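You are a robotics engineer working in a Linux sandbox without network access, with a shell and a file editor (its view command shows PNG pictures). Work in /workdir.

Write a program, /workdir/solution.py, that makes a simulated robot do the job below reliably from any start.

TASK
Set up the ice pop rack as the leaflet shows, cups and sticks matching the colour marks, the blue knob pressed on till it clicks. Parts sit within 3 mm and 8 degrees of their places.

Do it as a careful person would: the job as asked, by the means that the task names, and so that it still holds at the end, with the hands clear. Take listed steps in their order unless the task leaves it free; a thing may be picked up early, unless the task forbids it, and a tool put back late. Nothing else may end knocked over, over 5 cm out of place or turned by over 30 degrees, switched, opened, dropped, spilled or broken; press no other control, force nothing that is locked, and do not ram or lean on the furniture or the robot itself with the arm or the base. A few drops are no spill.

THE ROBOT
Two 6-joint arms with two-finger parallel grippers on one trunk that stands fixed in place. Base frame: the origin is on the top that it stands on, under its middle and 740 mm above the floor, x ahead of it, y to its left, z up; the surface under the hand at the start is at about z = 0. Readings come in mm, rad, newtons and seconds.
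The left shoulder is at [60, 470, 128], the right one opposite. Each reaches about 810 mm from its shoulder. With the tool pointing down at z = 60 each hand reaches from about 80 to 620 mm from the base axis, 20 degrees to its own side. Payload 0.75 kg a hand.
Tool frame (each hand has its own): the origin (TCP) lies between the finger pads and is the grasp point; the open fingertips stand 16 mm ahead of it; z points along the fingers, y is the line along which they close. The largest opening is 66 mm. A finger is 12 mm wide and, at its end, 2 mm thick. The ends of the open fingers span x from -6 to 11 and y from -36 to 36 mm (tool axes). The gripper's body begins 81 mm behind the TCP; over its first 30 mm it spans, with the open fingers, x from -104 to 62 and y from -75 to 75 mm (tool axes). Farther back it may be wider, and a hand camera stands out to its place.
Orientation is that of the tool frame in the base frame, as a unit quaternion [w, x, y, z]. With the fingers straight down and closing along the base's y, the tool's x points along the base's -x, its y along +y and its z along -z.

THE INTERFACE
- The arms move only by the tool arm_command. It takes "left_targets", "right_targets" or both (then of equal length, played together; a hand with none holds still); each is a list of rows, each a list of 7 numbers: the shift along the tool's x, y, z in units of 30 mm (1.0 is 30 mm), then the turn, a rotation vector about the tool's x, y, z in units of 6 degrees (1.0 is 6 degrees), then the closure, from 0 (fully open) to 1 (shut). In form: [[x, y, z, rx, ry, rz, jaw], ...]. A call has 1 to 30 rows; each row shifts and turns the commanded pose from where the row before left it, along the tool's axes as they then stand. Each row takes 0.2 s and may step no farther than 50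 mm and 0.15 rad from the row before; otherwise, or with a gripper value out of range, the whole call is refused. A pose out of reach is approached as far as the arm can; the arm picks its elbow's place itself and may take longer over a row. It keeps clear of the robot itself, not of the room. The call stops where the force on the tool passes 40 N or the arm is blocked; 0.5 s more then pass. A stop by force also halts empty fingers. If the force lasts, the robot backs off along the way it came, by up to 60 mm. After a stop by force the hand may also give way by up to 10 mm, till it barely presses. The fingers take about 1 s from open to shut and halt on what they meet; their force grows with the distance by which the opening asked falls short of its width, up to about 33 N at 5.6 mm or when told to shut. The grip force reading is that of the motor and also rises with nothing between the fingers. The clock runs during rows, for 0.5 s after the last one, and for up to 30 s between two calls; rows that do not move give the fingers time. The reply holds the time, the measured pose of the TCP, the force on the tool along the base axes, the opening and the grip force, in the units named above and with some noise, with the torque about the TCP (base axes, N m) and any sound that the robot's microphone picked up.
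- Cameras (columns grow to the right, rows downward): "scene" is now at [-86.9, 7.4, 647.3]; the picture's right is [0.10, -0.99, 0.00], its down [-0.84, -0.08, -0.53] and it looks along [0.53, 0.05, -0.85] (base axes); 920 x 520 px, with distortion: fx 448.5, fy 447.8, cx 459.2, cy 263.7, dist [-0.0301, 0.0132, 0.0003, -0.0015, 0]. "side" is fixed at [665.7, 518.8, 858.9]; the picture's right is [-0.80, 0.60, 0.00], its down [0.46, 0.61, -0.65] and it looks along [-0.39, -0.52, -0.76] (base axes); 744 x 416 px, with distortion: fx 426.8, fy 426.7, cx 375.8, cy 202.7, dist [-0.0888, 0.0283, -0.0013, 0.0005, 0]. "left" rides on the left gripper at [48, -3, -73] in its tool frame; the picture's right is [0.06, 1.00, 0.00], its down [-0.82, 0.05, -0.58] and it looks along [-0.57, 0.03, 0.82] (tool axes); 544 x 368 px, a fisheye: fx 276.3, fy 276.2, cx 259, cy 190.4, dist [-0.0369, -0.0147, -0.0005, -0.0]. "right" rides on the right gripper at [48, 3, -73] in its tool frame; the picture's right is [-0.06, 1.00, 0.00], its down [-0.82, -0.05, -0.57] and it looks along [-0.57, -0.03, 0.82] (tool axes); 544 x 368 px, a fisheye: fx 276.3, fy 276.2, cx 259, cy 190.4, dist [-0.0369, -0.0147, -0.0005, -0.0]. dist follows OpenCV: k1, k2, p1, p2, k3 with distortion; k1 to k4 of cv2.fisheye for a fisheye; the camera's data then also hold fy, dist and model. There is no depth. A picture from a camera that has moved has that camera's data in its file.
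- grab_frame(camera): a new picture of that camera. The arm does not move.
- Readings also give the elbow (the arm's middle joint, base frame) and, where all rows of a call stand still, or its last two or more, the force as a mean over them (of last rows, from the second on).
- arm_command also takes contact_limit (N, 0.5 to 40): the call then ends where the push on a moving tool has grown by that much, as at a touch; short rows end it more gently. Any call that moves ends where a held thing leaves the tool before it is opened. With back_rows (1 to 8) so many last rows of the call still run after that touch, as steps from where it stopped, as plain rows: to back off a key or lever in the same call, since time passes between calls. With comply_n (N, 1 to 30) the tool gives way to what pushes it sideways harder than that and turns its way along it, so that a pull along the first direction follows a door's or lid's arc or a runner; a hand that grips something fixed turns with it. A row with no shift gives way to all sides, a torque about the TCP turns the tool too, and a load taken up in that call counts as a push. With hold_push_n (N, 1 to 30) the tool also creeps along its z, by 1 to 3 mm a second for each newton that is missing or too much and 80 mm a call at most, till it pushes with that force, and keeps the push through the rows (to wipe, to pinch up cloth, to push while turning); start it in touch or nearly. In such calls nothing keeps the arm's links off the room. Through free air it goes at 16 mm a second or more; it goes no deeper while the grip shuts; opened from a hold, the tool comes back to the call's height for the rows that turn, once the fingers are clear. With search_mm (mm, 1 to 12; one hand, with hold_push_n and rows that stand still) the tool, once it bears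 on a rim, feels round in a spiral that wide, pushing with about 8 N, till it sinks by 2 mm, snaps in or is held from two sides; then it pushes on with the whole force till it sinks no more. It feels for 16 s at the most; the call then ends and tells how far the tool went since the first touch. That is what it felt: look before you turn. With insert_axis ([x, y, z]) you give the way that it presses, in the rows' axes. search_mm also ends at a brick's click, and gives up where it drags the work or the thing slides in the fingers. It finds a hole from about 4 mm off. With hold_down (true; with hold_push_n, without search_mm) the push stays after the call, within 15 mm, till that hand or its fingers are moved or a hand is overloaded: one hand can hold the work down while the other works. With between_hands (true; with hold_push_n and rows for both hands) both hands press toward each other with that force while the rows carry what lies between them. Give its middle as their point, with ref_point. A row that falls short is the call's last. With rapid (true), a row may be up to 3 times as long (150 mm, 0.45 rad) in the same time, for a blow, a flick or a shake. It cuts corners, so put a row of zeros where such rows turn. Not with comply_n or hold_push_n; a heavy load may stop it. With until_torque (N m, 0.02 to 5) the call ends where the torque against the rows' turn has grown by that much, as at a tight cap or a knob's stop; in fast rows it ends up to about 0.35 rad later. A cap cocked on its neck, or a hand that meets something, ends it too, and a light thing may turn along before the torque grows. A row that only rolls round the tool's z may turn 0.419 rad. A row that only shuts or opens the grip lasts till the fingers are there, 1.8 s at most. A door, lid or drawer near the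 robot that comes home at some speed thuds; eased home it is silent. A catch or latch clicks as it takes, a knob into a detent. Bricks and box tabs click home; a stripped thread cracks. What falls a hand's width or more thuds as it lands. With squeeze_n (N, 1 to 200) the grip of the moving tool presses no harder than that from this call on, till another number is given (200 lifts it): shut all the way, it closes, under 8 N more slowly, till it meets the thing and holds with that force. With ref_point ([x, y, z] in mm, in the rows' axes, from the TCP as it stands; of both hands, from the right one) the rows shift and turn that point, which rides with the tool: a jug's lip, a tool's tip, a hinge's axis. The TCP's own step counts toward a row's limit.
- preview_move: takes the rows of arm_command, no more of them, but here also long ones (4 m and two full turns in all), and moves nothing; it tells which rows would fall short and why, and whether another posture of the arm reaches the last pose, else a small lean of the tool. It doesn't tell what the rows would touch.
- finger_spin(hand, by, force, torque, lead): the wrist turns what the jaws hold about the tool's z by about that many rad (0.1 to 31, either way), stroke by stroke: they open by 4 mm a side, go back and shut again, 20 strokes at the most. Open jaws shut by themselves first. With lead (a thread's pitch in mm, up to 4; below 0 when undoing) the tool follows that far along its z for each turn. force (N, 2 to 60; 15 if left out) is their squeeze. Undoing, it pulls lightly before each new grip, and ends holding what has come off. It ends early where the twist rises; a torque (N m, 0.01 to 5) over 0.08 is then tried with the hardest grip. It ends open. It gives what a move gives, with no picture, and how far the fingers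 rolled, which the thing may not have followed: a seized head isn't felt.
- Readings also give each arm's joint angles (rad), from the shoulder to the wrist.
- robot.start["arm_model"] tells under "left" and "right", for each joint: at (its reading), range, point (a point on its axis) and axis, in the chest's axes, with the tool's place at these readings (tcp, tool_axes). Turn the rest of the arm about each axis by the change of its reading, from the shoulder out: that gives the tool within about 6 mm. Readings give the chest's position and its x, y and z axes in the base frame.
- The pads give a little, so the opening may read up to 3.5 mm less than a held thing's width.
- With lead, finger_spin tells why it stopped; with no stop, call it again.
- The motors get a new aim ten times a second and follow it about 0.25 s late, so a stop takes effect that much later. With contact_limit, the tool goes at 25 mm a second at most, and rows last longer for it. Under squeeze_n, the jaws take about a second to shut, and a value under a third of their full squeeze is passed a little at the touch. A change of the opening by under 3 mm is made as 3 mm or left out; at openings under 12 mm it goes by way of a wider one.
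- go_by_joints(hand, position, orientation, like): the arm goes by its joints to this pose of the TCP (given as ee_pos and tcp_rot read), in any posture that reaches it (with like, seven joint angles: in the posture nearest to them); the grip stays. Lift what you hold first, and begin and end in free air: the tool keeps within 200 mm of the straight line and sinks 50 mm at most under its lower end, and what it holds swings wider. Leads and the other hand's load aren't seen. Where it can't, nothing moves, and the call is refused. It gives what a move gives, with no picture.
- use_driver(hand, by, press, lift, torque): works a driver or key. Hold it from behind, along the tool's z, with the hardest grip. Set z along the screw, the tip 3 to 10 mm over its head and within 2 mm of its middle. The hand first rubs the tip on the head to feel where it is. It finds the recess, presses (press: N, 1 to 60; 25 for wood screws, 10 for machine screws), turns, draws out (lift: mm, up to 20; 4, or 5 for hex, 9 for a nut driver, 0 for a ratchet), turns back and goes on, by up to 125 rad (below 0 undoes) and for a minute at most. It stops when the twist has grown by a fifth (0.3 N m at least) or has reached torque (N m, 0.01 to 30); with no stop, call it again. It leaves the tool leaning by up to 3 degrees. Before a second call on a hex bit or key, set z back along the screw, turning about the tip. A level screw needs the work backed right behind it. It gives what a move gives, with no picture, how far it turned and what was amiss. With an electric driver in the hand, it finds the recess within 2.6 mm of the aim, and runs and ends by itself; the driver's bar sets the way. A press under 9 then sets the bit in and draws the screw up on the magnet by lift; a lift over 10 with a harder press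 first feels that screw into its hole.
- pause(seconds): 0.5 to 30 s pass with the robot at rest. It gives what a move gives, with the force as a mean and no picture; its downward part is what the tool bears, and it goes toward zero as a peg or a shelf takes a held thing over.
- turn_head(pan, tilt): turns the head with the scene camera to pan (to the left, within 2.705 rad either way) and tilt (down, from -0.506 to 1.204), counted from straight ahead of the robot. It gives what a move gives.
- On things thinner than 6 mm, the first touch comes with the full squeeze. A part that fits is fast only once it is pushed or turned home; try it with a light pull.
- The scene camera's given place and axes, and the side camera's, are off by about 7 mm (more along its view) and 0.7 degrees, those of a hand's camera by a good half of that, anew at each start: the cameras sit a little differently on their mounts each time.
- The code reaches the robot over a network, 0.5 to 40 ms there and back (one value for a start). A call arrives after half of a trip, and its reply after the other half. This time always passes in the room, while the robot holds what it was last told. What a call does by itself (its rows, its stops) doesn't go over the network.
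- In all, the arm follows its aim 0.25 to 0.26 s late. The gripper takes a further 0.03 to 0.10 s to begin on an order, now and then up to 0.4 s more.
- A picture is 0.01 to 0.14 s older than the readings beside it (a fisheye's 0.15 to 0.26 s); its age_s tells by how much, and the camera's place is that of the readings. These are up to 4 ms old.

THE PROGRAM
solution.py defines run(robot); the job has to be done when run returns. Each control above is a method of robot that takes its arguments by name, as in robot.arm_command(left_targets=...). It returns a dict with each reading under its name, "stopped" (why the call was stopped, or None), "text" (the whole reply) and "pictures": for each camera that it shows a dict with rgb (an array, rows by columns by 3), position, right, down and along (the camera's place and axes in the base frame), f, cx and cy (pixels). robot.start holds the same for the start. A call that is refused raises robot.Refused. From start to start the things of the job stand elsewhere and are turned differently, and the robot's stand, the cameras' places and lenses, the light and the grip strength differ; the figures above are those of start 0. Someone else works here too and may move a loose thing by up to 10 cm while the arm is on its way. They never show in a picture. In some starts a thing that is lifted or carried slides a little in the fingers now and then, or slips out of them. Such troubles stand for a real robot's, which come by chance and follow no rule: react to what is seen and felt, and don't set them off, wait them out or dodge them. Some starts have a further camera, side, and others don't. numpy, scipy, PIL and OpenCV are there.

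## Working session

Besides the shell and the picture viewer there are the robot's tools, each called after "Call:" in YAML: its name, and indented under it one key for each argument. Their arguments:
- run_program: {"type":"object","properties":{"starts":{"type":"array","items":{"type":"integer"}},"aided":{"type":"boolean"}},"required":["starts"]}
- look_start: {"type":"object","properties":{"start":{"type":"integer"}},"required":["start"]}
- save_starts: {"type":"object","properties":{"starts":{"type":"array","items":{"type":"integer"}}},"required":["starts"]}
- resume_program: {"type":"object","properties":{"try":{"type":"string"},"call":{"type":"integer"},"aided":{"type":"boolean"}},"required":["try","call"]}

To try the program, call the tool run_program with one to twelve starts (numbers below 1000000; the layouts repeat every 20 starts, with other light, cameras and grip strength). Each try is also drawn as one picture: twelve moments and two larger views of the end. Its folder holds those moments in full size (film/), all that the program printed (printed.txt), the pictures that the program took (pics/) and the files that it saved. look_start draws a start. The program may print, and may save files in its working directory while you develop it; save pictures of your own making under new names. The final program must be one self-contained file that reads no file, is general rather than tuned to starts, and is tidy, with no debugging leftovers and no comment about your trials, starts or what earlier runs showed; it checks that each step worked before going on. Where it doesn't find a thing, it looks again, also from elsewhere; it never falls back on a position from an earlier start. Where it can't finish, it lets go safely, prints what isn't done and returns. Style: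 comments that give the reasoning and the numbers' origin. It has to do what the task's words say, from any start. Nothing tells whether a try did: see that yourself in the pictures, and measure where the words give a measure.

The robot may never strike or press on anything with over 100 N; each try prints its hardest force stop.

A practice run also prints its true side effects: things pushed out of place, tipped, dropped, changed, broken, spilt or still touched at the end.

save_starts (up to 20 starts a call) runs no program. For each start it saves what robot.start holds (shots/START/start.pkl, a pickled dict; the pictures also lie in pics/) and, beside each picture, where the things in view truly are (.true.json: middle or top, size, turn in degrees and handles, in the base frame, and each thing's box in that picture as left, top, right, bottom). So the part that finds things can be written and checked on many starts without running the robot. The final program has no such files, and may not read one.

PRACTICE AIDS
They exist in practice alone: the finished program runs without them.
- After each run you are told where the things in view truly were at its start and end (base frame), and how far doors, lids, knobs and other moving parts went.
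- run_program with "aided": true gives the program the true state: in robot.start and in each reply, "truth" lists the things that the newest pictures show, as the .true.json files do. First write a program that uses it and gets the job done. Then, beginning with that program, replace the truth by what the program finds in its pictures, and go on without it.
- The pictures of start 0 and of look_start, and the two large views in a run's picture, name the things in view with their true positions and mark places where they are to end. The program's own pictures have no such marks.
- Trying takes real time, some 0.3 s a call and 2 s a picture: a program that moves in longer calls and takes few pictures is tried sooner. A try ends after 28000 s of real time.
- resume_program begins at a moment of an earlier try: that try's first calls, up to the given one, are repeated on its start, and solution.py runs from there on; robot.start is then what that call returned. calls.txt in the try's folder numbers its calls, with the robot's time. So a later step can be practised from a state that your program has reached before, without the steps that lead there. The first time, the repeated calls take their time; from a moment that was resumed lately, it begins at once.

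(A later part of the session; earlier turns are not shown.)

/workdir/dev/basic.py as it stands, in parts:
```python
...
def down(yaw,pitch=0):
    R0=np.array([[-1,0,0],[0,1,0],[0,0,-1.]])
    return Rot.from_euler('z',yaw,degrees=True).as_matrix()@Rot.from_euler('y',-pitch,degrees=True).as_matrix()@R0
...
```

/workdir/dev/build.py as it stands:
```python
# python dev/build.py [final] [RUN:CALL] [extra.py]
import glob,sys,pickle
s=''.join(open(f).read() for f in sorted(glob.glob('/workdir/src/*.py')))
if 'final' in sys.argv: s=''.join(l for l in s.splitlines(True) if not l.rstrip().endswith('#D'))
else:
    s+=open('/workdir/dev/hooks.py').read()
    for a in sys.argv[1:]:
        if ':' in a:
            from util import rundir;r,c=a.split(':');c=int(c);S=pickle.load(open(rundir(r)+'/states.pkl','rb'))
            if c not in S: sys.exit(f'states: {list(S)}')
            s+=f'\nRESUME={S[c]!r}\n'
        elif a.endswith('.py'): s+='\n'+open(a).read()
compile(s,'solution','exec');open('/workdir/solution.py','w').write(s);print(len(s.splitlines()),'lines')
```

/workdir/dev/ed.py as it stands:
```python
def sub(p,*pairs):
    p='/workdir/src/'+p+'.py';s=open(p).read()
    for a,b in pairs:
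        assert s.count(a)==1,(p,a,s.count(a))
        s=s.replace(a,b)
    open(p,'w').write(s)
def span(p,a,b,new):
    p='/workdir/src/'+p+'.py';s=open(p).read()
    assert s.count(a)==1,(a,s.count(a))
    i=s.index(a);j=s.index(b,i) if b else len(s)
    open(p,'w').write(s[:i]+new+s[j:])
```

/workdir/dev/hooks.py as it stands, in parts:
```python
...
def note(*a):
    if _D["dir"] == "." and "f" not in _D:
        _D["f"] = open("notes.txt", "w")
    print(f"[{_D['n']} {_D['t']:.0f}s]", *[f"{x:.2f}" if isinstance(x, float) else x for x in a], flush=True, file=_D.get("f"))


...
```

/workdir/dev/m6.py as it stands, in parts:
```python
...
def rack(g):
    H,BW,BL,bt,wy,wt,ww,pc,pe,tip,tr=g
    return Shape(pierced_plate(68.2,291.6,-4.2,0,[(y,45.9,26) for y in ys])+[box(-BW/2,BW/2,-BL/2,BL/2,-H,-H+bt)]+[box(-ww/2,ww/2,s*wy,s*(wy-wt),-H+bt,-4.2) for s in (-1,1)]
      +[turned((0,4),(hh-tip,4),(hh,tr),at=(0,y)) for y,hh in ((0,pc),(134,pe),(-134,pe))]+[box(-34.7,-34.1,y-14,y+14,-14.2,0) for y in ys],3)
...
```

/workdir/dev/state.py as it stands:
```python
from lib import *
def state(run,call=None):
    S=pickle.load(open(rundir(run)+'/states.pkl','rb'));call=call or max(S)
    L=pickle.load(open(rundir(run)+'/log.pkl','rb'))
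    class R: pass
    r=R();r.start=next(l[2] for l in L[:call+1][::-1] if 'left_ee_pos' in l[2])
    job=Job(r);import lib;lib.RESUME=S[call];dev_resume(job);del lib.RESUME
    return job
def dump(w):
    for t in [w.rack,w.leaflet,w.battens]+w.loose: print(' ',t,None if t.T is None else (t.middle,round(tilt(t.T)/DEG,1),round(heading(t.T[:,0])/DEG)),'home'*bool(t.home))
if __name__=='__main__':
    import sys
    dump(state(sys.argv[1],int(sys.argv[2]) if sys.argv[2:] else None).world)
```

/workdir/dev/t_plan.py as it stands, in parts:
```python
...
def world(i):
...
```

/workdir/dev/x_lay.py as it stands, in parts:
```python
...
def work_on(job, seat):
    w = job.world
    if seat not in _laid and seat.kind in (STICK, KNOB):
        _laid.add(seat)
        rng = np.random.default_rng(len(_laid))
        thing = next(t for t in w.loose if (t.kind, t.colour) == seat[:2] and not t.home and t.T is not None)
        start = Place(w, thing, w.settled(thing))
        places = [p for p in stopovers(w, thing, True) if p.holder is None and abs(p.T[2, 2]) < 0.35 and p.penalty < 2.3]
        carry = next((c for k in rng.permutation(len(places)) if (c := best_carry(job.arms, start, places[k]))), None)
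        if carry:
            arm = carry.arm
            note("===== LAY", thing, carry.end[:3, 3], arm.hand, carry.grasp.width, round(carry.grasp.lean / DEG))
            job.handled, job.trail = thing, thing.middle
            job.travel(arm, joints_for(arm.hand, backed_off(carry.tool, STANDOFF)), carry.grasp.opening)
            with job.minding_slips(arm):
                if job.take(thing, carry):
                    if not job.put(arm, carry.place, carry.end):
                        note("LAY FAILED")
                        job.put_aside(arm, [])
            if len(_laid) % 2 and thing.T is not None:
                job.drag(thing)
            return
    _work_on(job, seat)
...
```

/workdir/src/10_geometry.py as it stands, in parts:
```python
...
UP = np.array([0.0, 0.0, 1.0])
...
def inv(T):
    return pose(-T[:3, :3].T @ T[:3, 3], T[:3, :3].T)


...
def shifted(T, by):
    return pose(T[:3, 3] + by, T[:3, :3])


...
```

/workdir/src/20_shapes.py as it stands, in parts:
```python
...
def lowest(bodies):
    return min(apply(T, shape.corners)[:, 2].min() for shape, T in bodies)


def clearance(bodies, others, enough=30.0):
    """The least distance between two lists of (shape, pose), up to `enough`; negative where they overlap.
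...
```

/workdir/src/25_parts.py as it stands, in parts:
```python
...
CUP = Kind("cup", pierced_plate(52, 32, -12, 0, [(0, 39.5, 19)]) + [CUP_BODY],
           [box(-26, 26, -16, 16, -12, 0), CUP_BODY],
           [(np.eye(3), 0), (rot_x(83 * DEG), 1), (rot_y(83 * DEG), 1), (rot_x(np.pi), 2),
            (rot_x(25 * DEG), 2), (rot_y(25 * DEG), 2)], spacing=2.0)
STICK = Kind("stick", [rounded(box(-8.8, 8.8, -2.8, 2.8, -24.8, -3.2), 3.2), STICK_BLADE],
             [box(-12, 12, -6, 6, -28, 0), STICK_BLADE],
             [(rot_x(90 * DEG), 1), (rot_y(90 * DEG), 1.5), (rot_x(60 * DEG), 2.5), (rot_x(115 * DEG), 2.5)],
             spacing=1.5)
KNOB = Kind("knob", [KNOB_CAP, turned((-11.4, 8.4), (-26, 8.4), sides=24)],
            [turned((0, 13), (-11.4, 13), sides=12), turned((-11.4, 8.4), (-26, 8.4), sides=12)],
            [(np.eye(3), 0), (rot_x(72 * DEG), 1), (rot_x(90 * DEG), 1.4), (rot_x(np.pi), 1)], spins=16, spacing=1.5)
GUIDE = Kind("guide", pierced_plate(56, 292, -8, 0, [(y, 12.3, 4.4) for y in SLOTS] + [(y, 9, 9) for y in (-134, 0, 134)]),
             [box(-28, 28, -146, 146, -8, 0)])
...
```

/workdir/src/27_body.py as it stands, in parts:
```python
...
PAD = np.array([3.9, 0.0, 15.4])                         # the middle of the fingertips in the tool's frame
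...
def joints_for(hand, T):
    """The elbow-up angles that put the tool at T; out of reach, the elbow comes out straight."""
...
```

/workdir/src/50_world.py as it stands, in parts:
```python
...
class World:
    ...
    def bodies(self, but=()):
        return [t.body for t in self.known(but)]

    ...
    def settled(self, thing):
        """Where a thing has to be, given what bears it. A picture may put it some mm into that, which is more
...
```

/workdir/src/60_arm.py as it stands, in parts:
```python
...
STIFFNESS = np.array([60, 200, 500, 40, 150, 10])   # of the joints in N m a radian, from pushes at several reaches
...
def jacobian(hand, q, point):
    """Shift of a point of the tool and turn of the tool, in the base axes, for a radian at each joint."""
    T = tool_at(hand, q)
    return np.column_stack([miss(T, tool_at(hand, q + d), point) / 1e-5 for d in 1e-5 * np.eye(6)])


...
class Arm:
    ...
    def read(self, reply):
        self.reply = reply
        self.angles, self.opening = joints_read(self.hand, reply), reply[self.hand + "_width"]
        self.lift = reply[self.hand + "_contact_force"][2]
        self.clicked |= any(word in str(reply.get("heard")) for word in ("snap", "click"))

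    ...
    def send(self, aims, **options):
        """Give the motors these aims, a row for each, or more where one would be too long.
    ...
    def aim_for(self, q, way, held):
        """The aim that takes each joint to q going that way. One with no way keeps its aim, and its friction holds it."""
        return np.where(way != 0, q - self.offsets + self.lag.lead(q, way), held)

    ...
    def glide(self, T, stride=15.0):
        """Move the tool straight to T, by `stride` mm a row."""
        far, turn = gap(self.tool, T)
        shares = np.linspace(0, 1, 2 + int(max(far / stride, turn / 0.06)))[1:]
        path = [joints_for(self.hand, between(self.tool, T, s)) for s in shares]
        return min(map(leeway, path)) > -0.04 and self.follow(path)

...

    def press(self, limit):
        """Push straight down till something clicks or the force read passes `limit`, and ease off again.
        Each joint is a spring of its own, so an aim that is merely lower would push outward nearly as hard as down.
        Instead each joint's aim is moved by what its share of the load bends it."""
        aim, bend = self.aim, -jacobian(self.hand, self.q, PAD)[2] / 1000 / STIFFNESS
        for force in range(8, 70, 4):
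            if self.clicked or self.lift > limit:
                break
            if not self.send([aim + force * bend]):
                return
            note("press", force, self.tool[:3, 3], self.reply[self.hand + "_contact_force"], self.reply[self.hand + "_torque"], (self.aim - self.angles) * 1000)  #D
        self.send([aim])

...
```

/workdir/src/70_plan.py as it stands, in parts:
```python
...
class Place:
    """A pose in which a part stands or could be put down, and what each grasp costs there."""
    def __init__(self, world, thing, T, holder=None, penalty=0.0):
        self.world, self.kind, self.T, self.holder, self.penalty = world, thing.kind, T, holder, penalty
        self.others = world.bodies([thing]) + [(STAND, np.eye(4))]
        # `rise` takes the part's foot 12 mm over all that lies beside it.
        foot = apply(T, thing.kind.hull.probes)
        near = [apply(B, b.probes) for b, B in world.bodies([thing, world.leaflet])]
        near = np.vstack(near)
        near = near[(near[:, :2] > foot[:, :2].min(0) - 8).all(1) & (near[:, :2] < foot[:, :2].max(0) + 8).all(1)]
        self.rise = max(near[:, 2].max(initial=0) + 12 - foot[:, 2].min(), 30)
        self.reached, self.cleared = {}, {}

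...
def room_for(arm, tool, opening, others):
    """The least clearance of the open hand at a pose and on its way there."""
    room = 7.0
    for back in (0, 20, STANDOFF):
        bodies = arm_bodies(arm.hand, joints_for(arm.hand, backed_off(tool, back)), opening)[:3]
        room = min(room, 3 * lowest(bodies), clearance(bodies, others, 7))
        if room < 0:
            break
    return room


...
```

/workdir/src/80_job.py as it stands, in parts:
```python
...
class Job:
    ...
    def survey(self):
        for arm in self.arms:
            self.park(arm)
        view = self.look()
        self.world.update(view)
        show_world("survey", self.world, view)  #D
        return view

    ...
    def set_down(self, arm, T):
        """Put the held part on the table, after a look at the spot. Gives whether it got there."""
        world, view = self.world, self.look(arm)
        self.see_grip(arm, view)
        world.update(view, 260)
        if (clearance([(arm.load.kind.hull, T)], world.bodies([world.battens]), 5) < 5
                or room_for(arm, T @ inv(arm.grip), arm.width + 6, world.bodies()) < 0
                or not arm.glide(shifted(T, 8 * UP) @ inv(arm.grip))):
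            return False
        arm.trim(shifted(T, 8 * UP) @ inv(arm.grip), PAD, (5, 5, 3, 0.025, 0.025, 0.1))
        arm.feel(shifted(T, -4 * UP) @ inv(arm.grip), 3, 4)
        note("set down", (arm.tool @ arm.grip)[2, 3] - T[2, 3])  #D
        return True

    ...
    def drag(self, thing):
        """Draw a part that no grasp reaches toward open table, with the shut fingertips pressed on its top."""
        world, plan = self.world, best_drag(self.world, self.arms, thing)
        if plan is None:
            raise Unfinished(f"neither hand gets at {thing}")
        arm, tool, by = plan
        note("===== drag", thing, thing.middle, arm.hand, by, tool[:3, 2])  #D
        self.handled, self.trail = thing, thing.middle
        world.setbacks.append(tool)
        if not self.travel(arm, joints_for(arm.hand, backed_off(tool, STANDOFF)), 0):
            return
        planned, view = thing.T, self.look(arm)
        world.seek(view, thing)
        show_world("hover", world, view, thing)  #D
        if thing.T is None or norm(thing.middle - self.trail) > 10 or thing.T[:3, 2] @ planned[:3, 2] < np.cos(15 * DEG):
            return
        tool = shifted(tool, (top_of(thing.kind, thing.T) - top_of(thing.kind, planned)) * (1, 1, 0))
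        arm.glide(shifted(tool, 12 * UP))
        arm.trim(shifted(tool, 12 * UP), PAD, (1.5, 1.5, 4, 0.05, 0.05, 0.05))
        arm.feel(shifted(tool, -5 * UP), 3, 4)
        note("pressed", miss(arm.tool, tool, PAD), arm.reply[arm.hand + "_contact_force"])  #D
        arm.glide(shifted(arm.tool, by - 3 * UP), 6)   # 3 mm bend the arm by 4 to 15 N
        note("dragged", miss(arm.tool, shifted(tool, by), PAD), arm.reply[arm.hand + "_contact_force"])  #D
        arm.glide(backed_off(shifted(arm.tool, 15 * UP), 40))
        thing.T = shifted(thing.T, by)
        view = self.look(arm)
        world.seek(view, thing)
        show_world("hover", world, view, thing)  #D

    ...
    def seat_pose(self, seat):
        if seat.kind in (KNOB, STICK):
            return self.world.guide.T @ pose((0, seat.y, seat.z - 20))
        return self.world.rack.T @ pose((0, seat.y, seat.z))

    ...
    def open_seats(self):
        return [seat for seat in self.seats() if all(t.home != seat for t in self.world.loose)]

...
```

```bash
cd /workdir/dev; cat > /tmp/t4.py <<'E'
from state import *
job=state('16/21',389);w=job.world
for t in w.loose:
    if t.kind in(STICK,KNOB,CUP,GUIDE): print(t,t.middle,round(Place(w,t,w.settled(t)).rise))
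t=next(t for t in w.pops if not t.home)
for s in job.open_seats(): print(s.y,Place(w,t,job.seat_pose(s),w.guide).rise)
E
./py /tmp/t4.py | tail -14; cat > /tmp/e.py <<'E'
from ed import *
span('70_plan',"        # `rise` takes the part's foot 12 mm over","        self.reached, self.cleared","""        # `rise` is the lift that takes the part 10 mm clear of all that is under and beside it.
        beside = world.bodies([thing, world.leaflet])
        self.rise = next((h for h in range(30, 140, 4) if clearance([(self.kind.hull, shifted(T, h * UP))], beside, 10) >= 10), 140)
""")
E
./py /tmp/e.py;  ./py /tmp/t4.py
```

```text
the red cup [ 376.36 -161.73   49.  ] 102
the yellow cup [376.98 -85.74  49.  ] 120
the green cup [377.51 -21.74  49.  ] 120
the red stick [ 241.71 -372.67   48.  ] 30
the yellow stick [ 270.17 -329.2    48.  ] 30
the green stick [ 451.43 -334.26   48.06] 30
the red stick [378.13  54.26  80.  ] 48
the yellow stick [377.82  16.26  80.  ] 48
the green stick [ 292.98 -282.16   47.46] 30
the knob [377.25 -53.74 107.  ] 30
32 48.0
-32 48.0
-70 48.0
-108 48.0
the guide [377.25 -53.74  90.  ] 46
the red cup [378.13  54.26  49.  ] 122
the yellow cup [377.82  16.26  49.  ] 122
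the green cup [ 376.67 -123.74   49.  ] 94
the red cup [ 376.36 -161.73   49.  ] 94
the yellow cup [376.98 -85.74  49.  ] 102
the green cup [377.51 -21.74  49.  ] 102
the red stick [ 241.71 -372.67   48.  ] 70
the yellow stick [ 270.17 -329.2    48.  ] 70
the green stick [ 451.43 -334.26   48.06] 70
the red stick [378.13  54.26  80.  ] 66
the yellow stick [377.82  16.26  80.  ] 66
the green stick [ 292.98 -282.16   47.46] 70
the knob [377.25 -53.74 107.  ] 30
32 66
-32 66
-70 66
-108 66
```

```bash
cd /workdir/dev; cat > /tmp/e.py <<'E'
from ed import *
span('60_arm',"    def press(self, limit):","        for force in range(8, 70, 4):",'''    def bend(self, q):
        """How far the aims have to lead for the fingertips to push down by a newton. Each joint is a spring of its own,
        so an aim that is merely lower would push outward nearly as hard as down."""
        return -jacobian(self.hand, q, PAD)[2] / 1000 / STIFFNESS

    def wipe(self, by, force):
        """Move the fingertips sideways while they push down."""
        path = [joints_for(self.hand, shifted(self.tool, s * by)) for s in np.linspace(0, 1, 2 + int(norm(by) / 6))]
        ways = np.sign(np.gradient(path, axis=0))
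        self.send([self.aim_for(q, way, self.aim) + force * self.bend(q) for q, way in zip(path, ways)])

    def press(self, limit):
        """Push straight down till something clicks or the force read passes `limit`, and ease off again."""
        aim, bend = self.aim, self.bend(self.q)
''')
sub('80_job',
("        arm.glide(shifted(arm.tool, by - 3 * UP), 6)   # 3 mm bend the arm by 4 to 15 N\n","        arm.wipe(by, 14)\n"),
("or room_for(arm, T @ inv(arm.grip), arm.width + 6, world.bodies()) < 0","or room_for(arm, shifted(T, 3 * UP) @ inv(arm.grip), arm.width + 6, world.bodies()) < 0"))
E
./py /tmp/e.py; awk -F'[][ ]' '($2>=157 && $2<=168)||($2>=263&&$2<=271)||($2>=311&&$2<=317)' ../runs/017_start21/notes.txt | cut -c1-170 | grep -v "feel";  (./py t_plan.py 0 1 2 3 4 5 6 7 8 9 > /tmp/c1.txt 2>&1 &  ./py t_plan.py 10 11 12 13 14 15 16 17 18 19 > /tmp/c2.txt 2>&1; wait); cat /tmp/c1.txt /tmp/c2.txt
```

```text
[157 737s] ===== the red stick [128.98 -59.08   8.36] 108 [('left', 24, 50, 8.7)]
[160 748s] hover [129.4  -60.11   5.75] tilt 90
[160 748s] seen off by [-0.57 -2.72 -0.69  0.16  0.42 -0.1 ]
[162 751s] near [128.94 -60.45   5.76] tilt 90
[162 751s] seen off by [ 0.18 -0.08 -0.53  0.12 -0.07 -0.03]
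[163 753s] ===== the red stick [128.94 -60.45   5.76] 108 [('left', 24, -50, 11.7)]
[166 778s] hover [128.75 -59.01   4.09] tilt 90
[166 778s] seen off by [-0.7   1.52  1.17  0.18  0.23 -0.28]
[168 780s] near [128.95 -60.24   5.14] tilt 90
[168 780s] seen off by [ 0.91 -1.08 -0.97  0.05  0.18 -0.  ]
[263 973s] ===== the yellow stick [129.8  -59.1    7.46] 70 [('left', 24, 50, 9.3)]
[266 984s] hover [129.91 -60.81   5.4 ] tilt 90
[266 984s] seen off by [-0.54 -2.28 -1.42  0.29  0.55  0.09]
[266 984s] ===== the yellow stick [129.91 -60.81   5.4 ] 70 [('left', 24, -50, 11.7)]
[269 1009s] hover [128.96 -61.62   4.46] tilt 90
[269 1009s] seen off by [-0.06  1.6  -1.17  0.48  0.51 -0.03]
[271 1011s] near [129.59 -60.72   5.69] tilt 90
[271 1011s] seen off by [ 0.19 -1.04  1.1  -0.25  0.12  0.1 ]
[311 1070s] width 22.90 [-0.51 -0.52  0.08  0.09 -0.14 -0.04]
[315 1082s] grip [ 0.15 -0.05 -1.01 -0.29  0.12 -0.25] 0.80 0.80
[315 1082s] LAY FAILED
0 7s c:l52@0(1) c:l52@0(1) c:l52@10(2) c:l52@30(2) c:r52@-20(2) c:l52@20>r52@10(1) g:r56@0(0) k:r26@0(0) s:r24@20(1) s:r24@20(1) s:r24@10(0) s:r24@10(0) s:r24@10(0) s:r24@10(0)
1 6s c:l52@0(1) c:l52@10(1) c:l52@20(2) c:l52@-30(3) c:r52@-10(2) c:l52@20>r52@0(1) g:r56@0(0) k:r26@10(0) s:r24@30(2) s:r24@20(1) s:r24@10(0) s:r24@10(0) s:r24@10(0) s:r24@10(0)
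2 8s c:l52@0(1) c:l52@10(1) c:l52@20(2) c:l52@-30(3) c:l52@0>r52@0(1) c:r52@30(3) g:r56@10(1) k:r26@10(0) s:r24@30(2) s:r24@20(1) s:r24@10(1) s:r24@10(0) s:r24@10(0) s:r24@10(0)
3 23s c:l52@0(1) c:l39@90>r52@-40>l52@0(6) c:l52@0(1) c:l52@10(1) c:r52@30(3) c:l52@-30(3) g:l56@0(1) k:r26@20(1) s:r24@20>l24@10(1) s:r24@20>l24@20(1) s:r24@30(3) s:r24@20(1) s:r24@10(1) s:r24@10(0)
4 4s c:l52@-10(1) c:l52@0(1) c:l52@0(1) c:l52@20(2) c:r52@0(1) c:l52@30(3) g:l56@10(0) k:r26@10(0) s:r24@30(3) s:r24@30(1) s:r24@20(1) s:r24@10(0) s:r24@10(0) s:r24@10(0)
5 6s c:l52@0(1) c:l52@20(2) c:l52@20(2) c:l52@-30(3) c:l52@0>r52@0(2) c:r52@0(1) g:r56@10(0) k:r26@10(0) s:r24@30(2) s:r24@20(1) s:r24@10(1) s:r24@10(0) s:r24@10(0) s:r24@10(0)
6 7s c:l52@0(1) c:l52@10(1) c:l52@20(2) c:r52@30(3) c:r52@0(1) c:l52@0>r52@0(1) g:r56@10(0) k:r26@10(0) s:r24@30(2) s:r24@20(1) s:r24@10(1) s:r24@10(0) s:r24@10(0) s:r24@10(0)
7 3s c:l52@10(1) c:l52@20(2) c:l52@-20(2) c:r52@30(2) c:r52@-20(2) c:r52@0(1) g:r56@0(0) k:r26@0(0) s:r24@10(0) s:r24@10(0) s:r24@10(0) s:r24@10(0) s:r24@10(0) s:r24@10(0)
8 3s c:l52@0(1) c:l52@10(1) c:l52@20(2) c:l52@-30(3) c:r52@30(3) c:r52@10(1) g:r56@10(0) k:r26@10(0) s:r24@30(2) s:r24@20(1) s:r24@10(1) s:r24@10(0) s:r24@10(0) s:r24@10(0)
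9 3s c:l52@0(1) c:l52@10(1) c:l52@20(2) c:l52@-30(3) c:r52@0(1) c:r52@-20(2) g:r56@10(0) k:r26@10(0) s:r24@30(2) s:r24@20(1) s:r24@10(1) s:r24@10(0) s:r24@10(0) s:r24@10(0)
10 10s c:l52@0(1) c:l52@10(1) c:l52@20(2) c:r52@10(1) c:l52@10>r52@0(1) c:l52@10>r52@0(1) g:r56@10(0) k:r26@10(0) s:r24@30(2) s:r24@20(1) s:r24@10(1) s:r24@10(0) s:r24@10(0) s:r24@10(0)
11 7s c:l52@0(1) c:l52@10(1) c:r52@20(2) c:l52@-30(3) c:r52@20(2) c:l52@-20>r52@0(1) g:r56@10(0) k:r26@10(0) s:r24@30(2) s:r24@20(1) s:r24@10(1) s:r24@10(0) s:r24@10(0) s:r24@10(0)
12 4s c:l52@0(2) c:l52@10(2) c:l52@20(2) c:l52@30(3) c:r52@-30(3) c:r52@-30(3) g:r56@10(1) k:r26@10(0) s:r24@30(2) s:r24@20(1) s:r24@10(1) s:r24@10(0) s:r24@10(0) s:r24@10(0)
13 11s c:r52@30(2) c:l52@-30(3) c:r52@10(1) c:l52@0>r52@0(2) c:r52@0(1) c:r52@0(1) g:r56@10(1) k:r26@0(0) s:r24@10(0) s:r24@10(0) s:r24@10(0) s:r24@10(0) s:r24@10(0) s:r24@10(0)
14 5s c:l52@0(1) c:l52@0(1) c:l52@0(1) c:l52@0(1) c:l52@10(2) c:l52@20(2) g:l56@0(0) k:l26@0(0) s:r24@10>l24@20(1) s:r24@10>l24@20(1) s:r24@30(1) s:r24@20(1) s:r24@10(0) s:r24@10(0)
15 4s c:l52@0(1) c:l52@0(1) c:l52@0(1) c:l52@10(1) c:r52@10(1) c:l52@-30(2) g:l56@10(0) k:r26@20(1) s:r24@10>l24@20(1) s:r24@10>l24@20(1) s:r24@30(3) s:r24@20(1) s:r24@10(1) s:r24@10(0)
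16 8s c:l52@0(1) c:l52@0(1) c:l52@0(1) c:l52@10(2) c:r52@10(1) c:r52@30(2) g:l56@10(0) k:l26@20(0) s:r24@10>l24@20(1) s:r24@20>l24@20(1) s:r24@30(3) s:r24@20(1) s:r24@10(1) s:r24@10(0)
17 3s c:l52@0(1) c:l52@0(1) c:l52@0(1) c:r52@10(2) c:r52@0(1) c:l52@-30(3) g:l56@10(1) k:r26@10(0) s:r24@30(2) s:r24@30(1) s:r24@20(1) s:r24@10(0) s:r24@10(0) s:r24@10(0)
18 5s c:l52@0(1) c:l52@0(1) c:l52@0(1) c:l52@10(1) c:l52@-20(2) c:l52@30(2) g:l56@10(0) k:r26@20(1) s:r24@10>l24@20(1) s:r24@10>l24@20(1) s:r24@30(3) s:r24@20(1) s:r24@10(1) s:r24@10(0)
19 8s c:l52@0(1) c:l52@0(1) c:l52@10(1) c:r52@10(1) c:l32@0>r52@0(2) c:l52@0>r52@0(1) g:r56@10(0) k:l26@20(2) s:r24@10>l24@30(2) s:r24@30(2) s:r24@30(2) s:r24@10(0) s:r24@10(0) s:r24@10(0)
```

```bash
cd /workdir/dev; cat > /tmp/e.py <<'E'
from ed import *
sub('70_plan',
("""    \"\"\"The least clearance of the open hand at a pose and on its way there.\"\"\"
""","""    \"\"\"The least clearance of the open hand at a pose and on its way there. The table's level is known
    three times as well as the places of things.\"\"\"
"""),
("        room = min(room, 3 * lowest(bodies), clearance(bodies, others, 7))\n","        room = min(room, max(lowest(bodies) * np.array([1, 3])), clearance(bodies, others, 7))\n"))
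s=open('x_lay.py').read()
s=s.replace("seat.kind in (STICK, KNOB):","seat.kind is not GUIDE and (seat.kind is not CUP or seat.y in (108, 32, -70)):")
s=s.replace("""            if len(_laid) % 2 and thing.T is not None:
                job.drag(thing)
""","""            if thing.T is not None and not thing.held:
                global openness
                real, bias = openness, rng.normal(0, 0.15, 2)
                openness = lambda w, t, p: (None, -np.abs(real(w, t, p)[0] - 25) - 0.15 * norm(p[:, :2] - w.rack.T[:2, 3], axis=1) + p[:, :2] @ bias)
                with contextlib.suppress(Unfinished):
                    job.drag(thing)
                openness = real
                w.setbacks = []
                note("===== now lost")
                thing.T = None
                job.survey()
""").replace("default_rng(len(_laid))","default_rng(len(_laid) + int(abs(w.rack.T[1, 3]) * 100))")
open('x_lay.py','w').write(s)
E
./py /tmp/e.py; python build.py x_lay.py
```

```text
2201 lines
```

Call:
run_program:
  starts: [15,4,8,17]
  aided: true

```text
start 15: the program ran to its end; ended at 223 s after 129 calls; force stops 0; side effects: none; picture: runs/018_start15/film.png
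truly, at the start (base frame, mm): red ice pop cup middle [464.0, 271.0, 37.0], turned 169.0 degrees; red ice pop stick middle [311.0, -310.0, 48.0], turned -91.0 degrees; yellow ice pop cup middle [74.0, 309.0, 37.0], turned -21.0 degrees; yellow ice pop stick middle [501.0, -209.0, 48.0], turned -84.0 degrees; green ice pop cup middle [128.0, 91.0, 37.0], turned 85.0 degrees; green ice pop stick middle [313.0, -206.0, 48.0], turned -91.0 degrees; yellow ice pop cup middle [103.0, 161.0, 37.0], turned 39.0 degrees; yellow ice pop stick middle [312.0, -258.0, 48.0], turned -91.0 degrees; green ice pop cup middle [472.0, 198.0, 37.0], turned 59.0 degrees; green ice pop stick middle [511.0, -313.0, 48.0], turned -84.0 degrees; red ice pop cup middle [143.0, 256.0, 37.0], turned -96.0 degrees; red ice pop stick middle [506.0, -261.0, 48.0], turned -84.0 degrees; stick guide middle [266.0, 31.0, 18.0], turned -89.0 degrees; lock knob middle [172.0, -239.0, 13.0], turned 107.0 degrees; stick rest middle [312.0, -258.0, 31.0], turned -91.0 degrees; wooden rest middle [266.0, 31.0, 7.0], turned -89.0 degrees
truly, at the end (base frame, mm): red ice pop cup middle [464.0, 271.0, 37.0], turned 169.0 degrees; red ice pop stick middle [311.0, -310.0, 48.0], turned -91.0 degrees; yellow ice pop cup middle [74.0, 309.0, 37.0], turned -21.0 degrees; yellow ice pop stick middle [501.0, -209.0, 48.0], turned -84.0 degrees; green ice pop cup middle [128.0, 91.0, 37.0], turned 85.0 degrees; green ice pop stick middle [313.0, -206.0, 48.0], turned -91.0 degrees; yellow ice pop cup middle [103.0, 161.0, 37.0], turned 39.0 degrees; yellow ice pop stick middle [312.0, -258.0, 48.0], turned -91.0 degrees; green ice pop cup middle [472.0, 198.0, 37.0], turned 59.0 degrees; green ice pop stick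 middle [511.0, -313.0, 48.0], turned -84.0 degrees; red ice pop cup middle [143.0, 256.0, 37.0], turned -96.0 degrees; red ice pop stick middle [506.0, -261.0, 48.0], turned -84.0 degrees; stick guide middle [266.0, 31.0, 18.0], turned -89.0 degrees; lock knob middle [172.0, -239.0, 13.0], turned 107.0 degrees; cup rest middle [293.0, 366.0, 33.0], turned -95.0 degrees; stick rest middle [312.0, -258.0, 31.0], turned -91.0 degrees
Not finished: row 1 steps farther than a row can; nothing moved. Not in place: the red cup, the yellow cup, the green cup, the red cup, the yellow cup, the green cup, the red stick, the yellow stick, the green stick, the red stick, the yellow stick, the green stick, the guide, the knob.

start 4: the program ran to its end; ended at 1888 s after 953 calls; force stops 0; side effects: none; picture: runs/018_start4/film.png
truly, at the start (base frame, mm): red ice pop cup middle [438.0, 83.0, 37.0], turned -40.0 degrees; red ice pop stick middle [209.0, -369.0, 48.0], turned -76.0 degrees; yellow ice pop cup middle [225.0, 492.0, 37.0], turned -168.0 degrees; yellow ice pop stick middle [323.0, -219.0, 48.0], turned -91.0 degrees; green ice pop cup middle [101.0, 53.0, 37.0], turned -172.0 degrees; green ice pop stick middle [184.0, -268.0, 48.0], turned -76.0 degrees; yellow ice pop cup middle [410.0, 169.0, 37.0], turned -167.0 degrees; yellow ice pop stick middle [197.0, -319.0, 48.0], turned -76.0 degrees; green ice pop cup middle [59.0, 176.0, 37.0], turned 38.0 degrees; green ice pop stick middle [322.0, -323.0, 48.0], turned -91.0 degrees; red ice pop cup middle [264.0, 177.0, 37.0], turned -54.0 degrees; red ice pop stick middle [322.0, -271.0, 48.0], turned -91.0 degrees; stick guide middle [191.0, -13.0, 18.0], turned -90.0 degrees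; lock knob middle [415.0, -46.0, 13.0], turned -124.0 degrees; stick rest middle [322.0, -271.0, 31.0], turned -91.0 degrees; wooden rest middle [191.0, -13.0, 7.0], turned -90.0 degrees
truly, at the end (base frame, mm): red ice pop cup middle [331.0, 108.0, 49.0], turned -91.0 degrees; red ice pop stick middle [331.0, 107.0, 80.0], turned 89.0 degrees; yellow ice pop cup middle [331.0, 70.0, 49.0], turned 90.0 degrees; yellow ice pop stick middle [332.0, 70.0, 80.0], turned -90.0 degrees; green ice pop cup middle [330.0, -71.0, 49.0], turned 90.0 degrees; green ice pop stick middle [331.0, 31.0, 80.0], turned -90.0 degrees; yellow ice pop cup middle [330.0, -33.0, 49.0], turned 90.0 degrees; yellow ice pop stick middle [331.0, -34.0, 80.0], turned 89.0 degrees; green ice pop cup middle [331.0, 32.0, 49.0], turned -90.0 degrees; green ice pop stick middle [330.0, -72.0, 80.0], turned -90.0 degrees; red ice pop cup middle [331.0, -108.0, 49.0], turned -89.0 degrees; red ice pop stick middle [332.0, -110.0, 80.0], turned -90.0 degrees; stick guide middle [331.0, -1.0, 90.0], turned -90.0 degrees; lock knob middle [330.0, 0.0, 108.0], turned 175.0 degrees; stick rest middle [197.0, -319.0, 31.0], turned -76.0 degrees; cup rest middle [220.0, 305.0, 33.0], turned -90.0 degrees
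The rack is set up.

start 8: the program ran to its end; ended at 1814 s after 1018 calls; force stops 0; side effects: none; picture: runs/018_start8/film.png
truly, at the start (base frame, mm): red ice pop cup middle [473.0, -94.0, 37.0], turned 21.0 degrees; red ice pop stick middle [252.0, -416.0, 48.0], turned -98.0 degrees; yellow ice pop cup middle [448.0, 422.0, 37.0], turned 152.0 degrees; yellow ice pop stick middle [409.0, -306.0, 48.0], turned -75.0 degrees; green ice pop cup middle [156.0, 131.0, 37.0], turned -44.0 degrees; green ice pop stick middle [266.0, -313.0, 48.0], turned -98.0 degrees; yellow ice pop cup middle [478.0, 212.0, 37.0], turned 1.0 degrees; yellow ice pop stick middle [259.0, -364.0, 48.0], turned -98.0 degrees; green ice pop cup middle [367.0, 435.0, 37.0], turned 44.0 degrees; green ice pop stick middle [437.0, -407.0, 48.0], turned -75.0 degrees; red ice pop cup middle [75.0, 241.0, 37.0], turned -98.0 degrees; red ice pop stick middle [423.0, -356.0, 48.0], turned -75.0 degrees; stick guide middle [250.0, -71.0, 18.0], turned -93.0 degrees; lock knob middle [118.0, -79.0, 13.0], turned -13.0 degrees; wooden rest middle [250.0, -71.0, 7.0], turned -93.0 degrees; stick rest middle [259.0, -364.0, 31.0], turned -98.0 degrees
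truly, at the end (base frame, mm): red ice pop cup middle [380.0, -158.0, 49.0], turned 90.0 degrees; red ice pop stick middle [380.0, 58.0, 80.0], turned 89.0 degrees; yellow ice pop cup middle [380.0, 19.0, 49.0], turned 90.0 degrees; yellow ice pop stick middle [381.0, -82.0, 80.0], turned -93.0 degrees; green ice pop cup middle [381.0, -120.0, 49.0], turned 90.0 degrees; green ice pop stick middle [381.0, -17.0, 80.0], turned -85.0 degrees; yellow ice pop cup middle [380.0, -83.0, 49.0], turned -90.0 degrees; yellow ice pop stick middle [380.0, 21.0, 80.0], turned -90.0 degrees; green ice pop cup middle [380.0, -18.0, 49.0], turned 92.0 degrees; green ice pop stick middle [381.0, -120.0, 80.0], turned -90.0 degrees; red ice pop cup middle [381.0, 58.0, 49.0], turned -91.0 degrees; red ice pop stick middle [381.0, -157.0, 80.0], turned -90.0 degrees; stick guide middle [381.0, -50.0, 90.0], turned -90.0 degrees; lock knob middle [380.0, -50.0, 108.0], turned 93.0 degrees; stick rest middle [260.0, -364.0, 31.0], turned -97.0 degrees; stick rest middle [421.0, -357.0, 31.0], turned -75.0 degrees
The rack is set up.

start 17: the program ran to its end; ended at 2523 s after 1253 calls; force stops 0; side effects: none; picture: runs/018_start17/film.png
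truly, at the start (base frame, mm): red ice pop cup middle [411.0, 294.0, 37.0], turned 11.0 degrees; red ice pop stick middle [233.0, -321.0, 48.0], turned -79.0 degrees; yellow ice pop cup middle [408.0, 478.0, 37.0], turned 151.0 degrees; yellow ice pop stick middle [365.0, -237.0, 48.0], turned -97.0 degrees; green ice pop cup middle [426.0, -73.0, 37.0], turned -102.0 degrees; green ice pop stick middle [213.0, -219.0, 48.0], turned -79.0 degrees; yellow ice pop cup middle [92.0, 102.0, 37.0], turned -141.0 degrees; yellow ice pop stick middle [223.0, -270.0, 48.0], turned -79.0 degrees; green ice pop cup middle [448.0, 373.0, 37.0], turned 122.0 degrees; green ice pop stick middle [352.0, -340.0, 48.0], turned -97.0 degrees; red ice pop cup middle [92.0, 233.0, 37.0], turned -69.0 degrees; red ice pop stick middle [359.0, -289.0, 48.0], turned -97.0 degrees; stick guide middle [217.0, -4.0, 18.0], turned -84.0 degrees; lock knob middle [133.0, -92.0, 13.0], turned 12.0 degrees; stick rest middle [359.0, -289.0, 31.0], turned -97.0 degrees; stick rest middle [223.0, -270.0, 31.0], turned -79.0 degrees
truly, at the end (base frame, mm): red ice pop cup middle [331.0, -109.0, 49.0], turned 90.0 degrees; red ice pop stick middle [330.0, 108.0, 80.0], turned 91.0 degrees; yellow ice pop cup middle [330.0, 71.0, 49.0], turned 90.0 degrees; yellow ice pop stick middle [332.0, -30.0, 80.0], turned -90.0 degrees; green ice pop cup middle [331.0, -70.0, 49.0], turned -90.0 degrees; green ice pop stick middle [332.0, 33.0, 80.0], turned 89.0 degrees; yellow ice pop cup middle [331.0, -31.0, 49.0], turned -90.0 degrees; yellow ice pop stick middle [331.0, 71.0, 80.0], turned -90.0 degrees; green ice pop cup middle [331.0, 32.0, 49.0], turned -90.0 degrees; green ice pop stick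 middle [331.0, -68.0, 80.0], turned -90.0 degrees; red ice pop cup middle [331.0, 108.0, 49.0], turned 90.0 degrees; red ice pop stick middle [331.0, -107.0, 80.0], turned -90.0 degrees; stick guide middle [331.0, 1.0, 90.0], turned -90.0 degrees; lock knob middle [330.0, 0.0, 108.0], turned -27.0 degrees; cup rest middle [220.0, 305.0, 33.0], turned -90.0 degrees; cup rest middle [335.0, 305.0, 33.0], turned -90.0 degrees
The rack is set up.
```

```bash
cd /workdir; tail -32 runs/018_start15/notes.txt | cut -c1-200; for s in 4 8 17; do echo "--- $s"; egrep "CHECK FAILED|SLIPPED|no way|hunt|stop |REFUSED|lost \['|=====|dragged|LAY|hover" runs/018_start$s/notes.txt | grep -v "now lost" | sed 's/true off/T/; s/===== //; s/  */ /g; s/the //g' | cut -c1-130 > /tmp/n$s.txt; wc -l /tmp/n$s.txt; done
```

```text
[99 188s] feel 189.00 282.09 398.28 [-120.45 -283.2    86.95] [-9.7, 5.1, -5.5]
[100 189s] feel 192.00 281.64 398.28 [-116.89 -285.71   87.58] [-9.6, 5.8, -5.6]
[101 190s] feel 195.00 280.86 398.28 [-113.45 -287.82   88.93] [-9.6, 5.5, -5.4]
[102 191s] feel 198.00 280.00 398.28 [-110.67 -289.34   90.99] [-10.7, 4.6, -5.3]
[103 192s] feel 201.00 278.92 398.28 [-107.5  -290.74   91.83] [-8.6, 4.4, -3.5]
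[104 193s] feel 204.00 278.61 398.28 [-105.08 -292.77   94.38] [-9.2, 6.0, -5.6]
[105 194s] feel 207.00 277.59 398.28 [-101.3  -294.94   96.57] [-8.4, 4.4, -5.9]
[106 196s] feel 210.00 276.83 398.28 [ -97.32 -297.51   97.83] [-4.7, 2.0, -1.2]
[107 197s] feel 213.00 276.30 398.28 [ -94.87 -299.15   99.57] [-10.1, 5.8, -6.4]
[108 198s] feel 216.00 275.68 398.28 [ -92.1  -300.86  100.81] [-10.1, 6.4, -5.1]
[109 199s] feel 219.00 275.32 398.28 [ -88.94 -303.34  102.57] [-9.5, 5.0, -5.4]
[110 200s] feel 222.00 274.65 398.28 [ -86.48 -304.85  104.63] [-10.7, 5.9, -5.7]
[111 201s] feel 225.00 273.60 398.28 [ -82.55 -307.13  106.87] [-7.6, 4.0, -2.8]
[112 203s] feel 228.00 273.69 398.28 [ -81.18 -308.57  107.9 ] [-10.8, 5.9, -6.2]
[113 204s] feel 231.00 272.64 398.28 [ -77.27 -310.65  108.96] [-10.8, 6.1, -5.1]
[114 205s] feel 234.00 271.75 398.28 [ -73.49 -313.03  111.24] [-11.7, 6.7, -6.7]
[115 206s] feel 237.00 270.69 398.28 [ -69.77 -315.12  113.36] [-9.3, 4.9, -4.6]
[116 207s] feel 240.00 270.07 398.28 [ -67.14 -316.72  114.74] [-11.2, 5.9, -6.5]
[117 208s] feel 243.00 269.74 398.28 [ -64.12 -319.11  116.45] [-10.9, 5.5, -5.5]
[118 210s] feel 246.00 268.23 398.28 [ -59.66 -321.46  120.16] [-10.6, 5.9, -6.8]
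[119 211s] feel 249.00 267.82 398.28 [ -57.35 -322.8   119.75] [-9.7, 6.6, -5.8]
[120 212s] feel 252.00 266.99 398.28 [ -53.9  -325.07  122.62] [-8.9, 5.3, -5.9]
[121 213s] feel 255.00 267.09 398.28 [ -51.36 -327.65  124.54] [-10.3, 5.9, -5.3]
[122 214s] feel 258.00 266.44 398.28 [ -48.08 -329.94  127.02] [-11.5, 4.8, -6.7]
[123 215s] feel 261.00 265.13 398.28 [ -44.77 -331.3   128.88] [-11.0, 5.8, -6.5]
[124 216s] feel 264.00 263.54 398.28 [ -40.8  -332.9   131.04] [-11.2, 6.9, -6.0]
[125 218s] feel 267.00 263.05 398.28 [ -37.83 -335.06  132.96] [-11.3, 6.2, -7.2]
[126 219s] feel 270.00 262.21 398.28 [ -34.26 -337.32  135.21] [-4.8, 3.3, -2.6]
[127 220s] feel 273.00 261.50 398.28 [ -31.69 -339.01  138.19] [-11.7, 6.3, -7.2]
[127 220s] pressed [-223.17   48.34 -180.      0.64   -0.14   -0.61] [-11.7, 6.3, -7.2]
[128 220s] REFUSED arm_command row 1 steps farther than a row can; nothing moved
[129 223s] real 213.51 cpu 43.81 pictures 10
--- 4
116 /tmp/n4.txt
--- 8
104 /tmp/n8.txt
--- 17
145 /tmp/n17.txt
```

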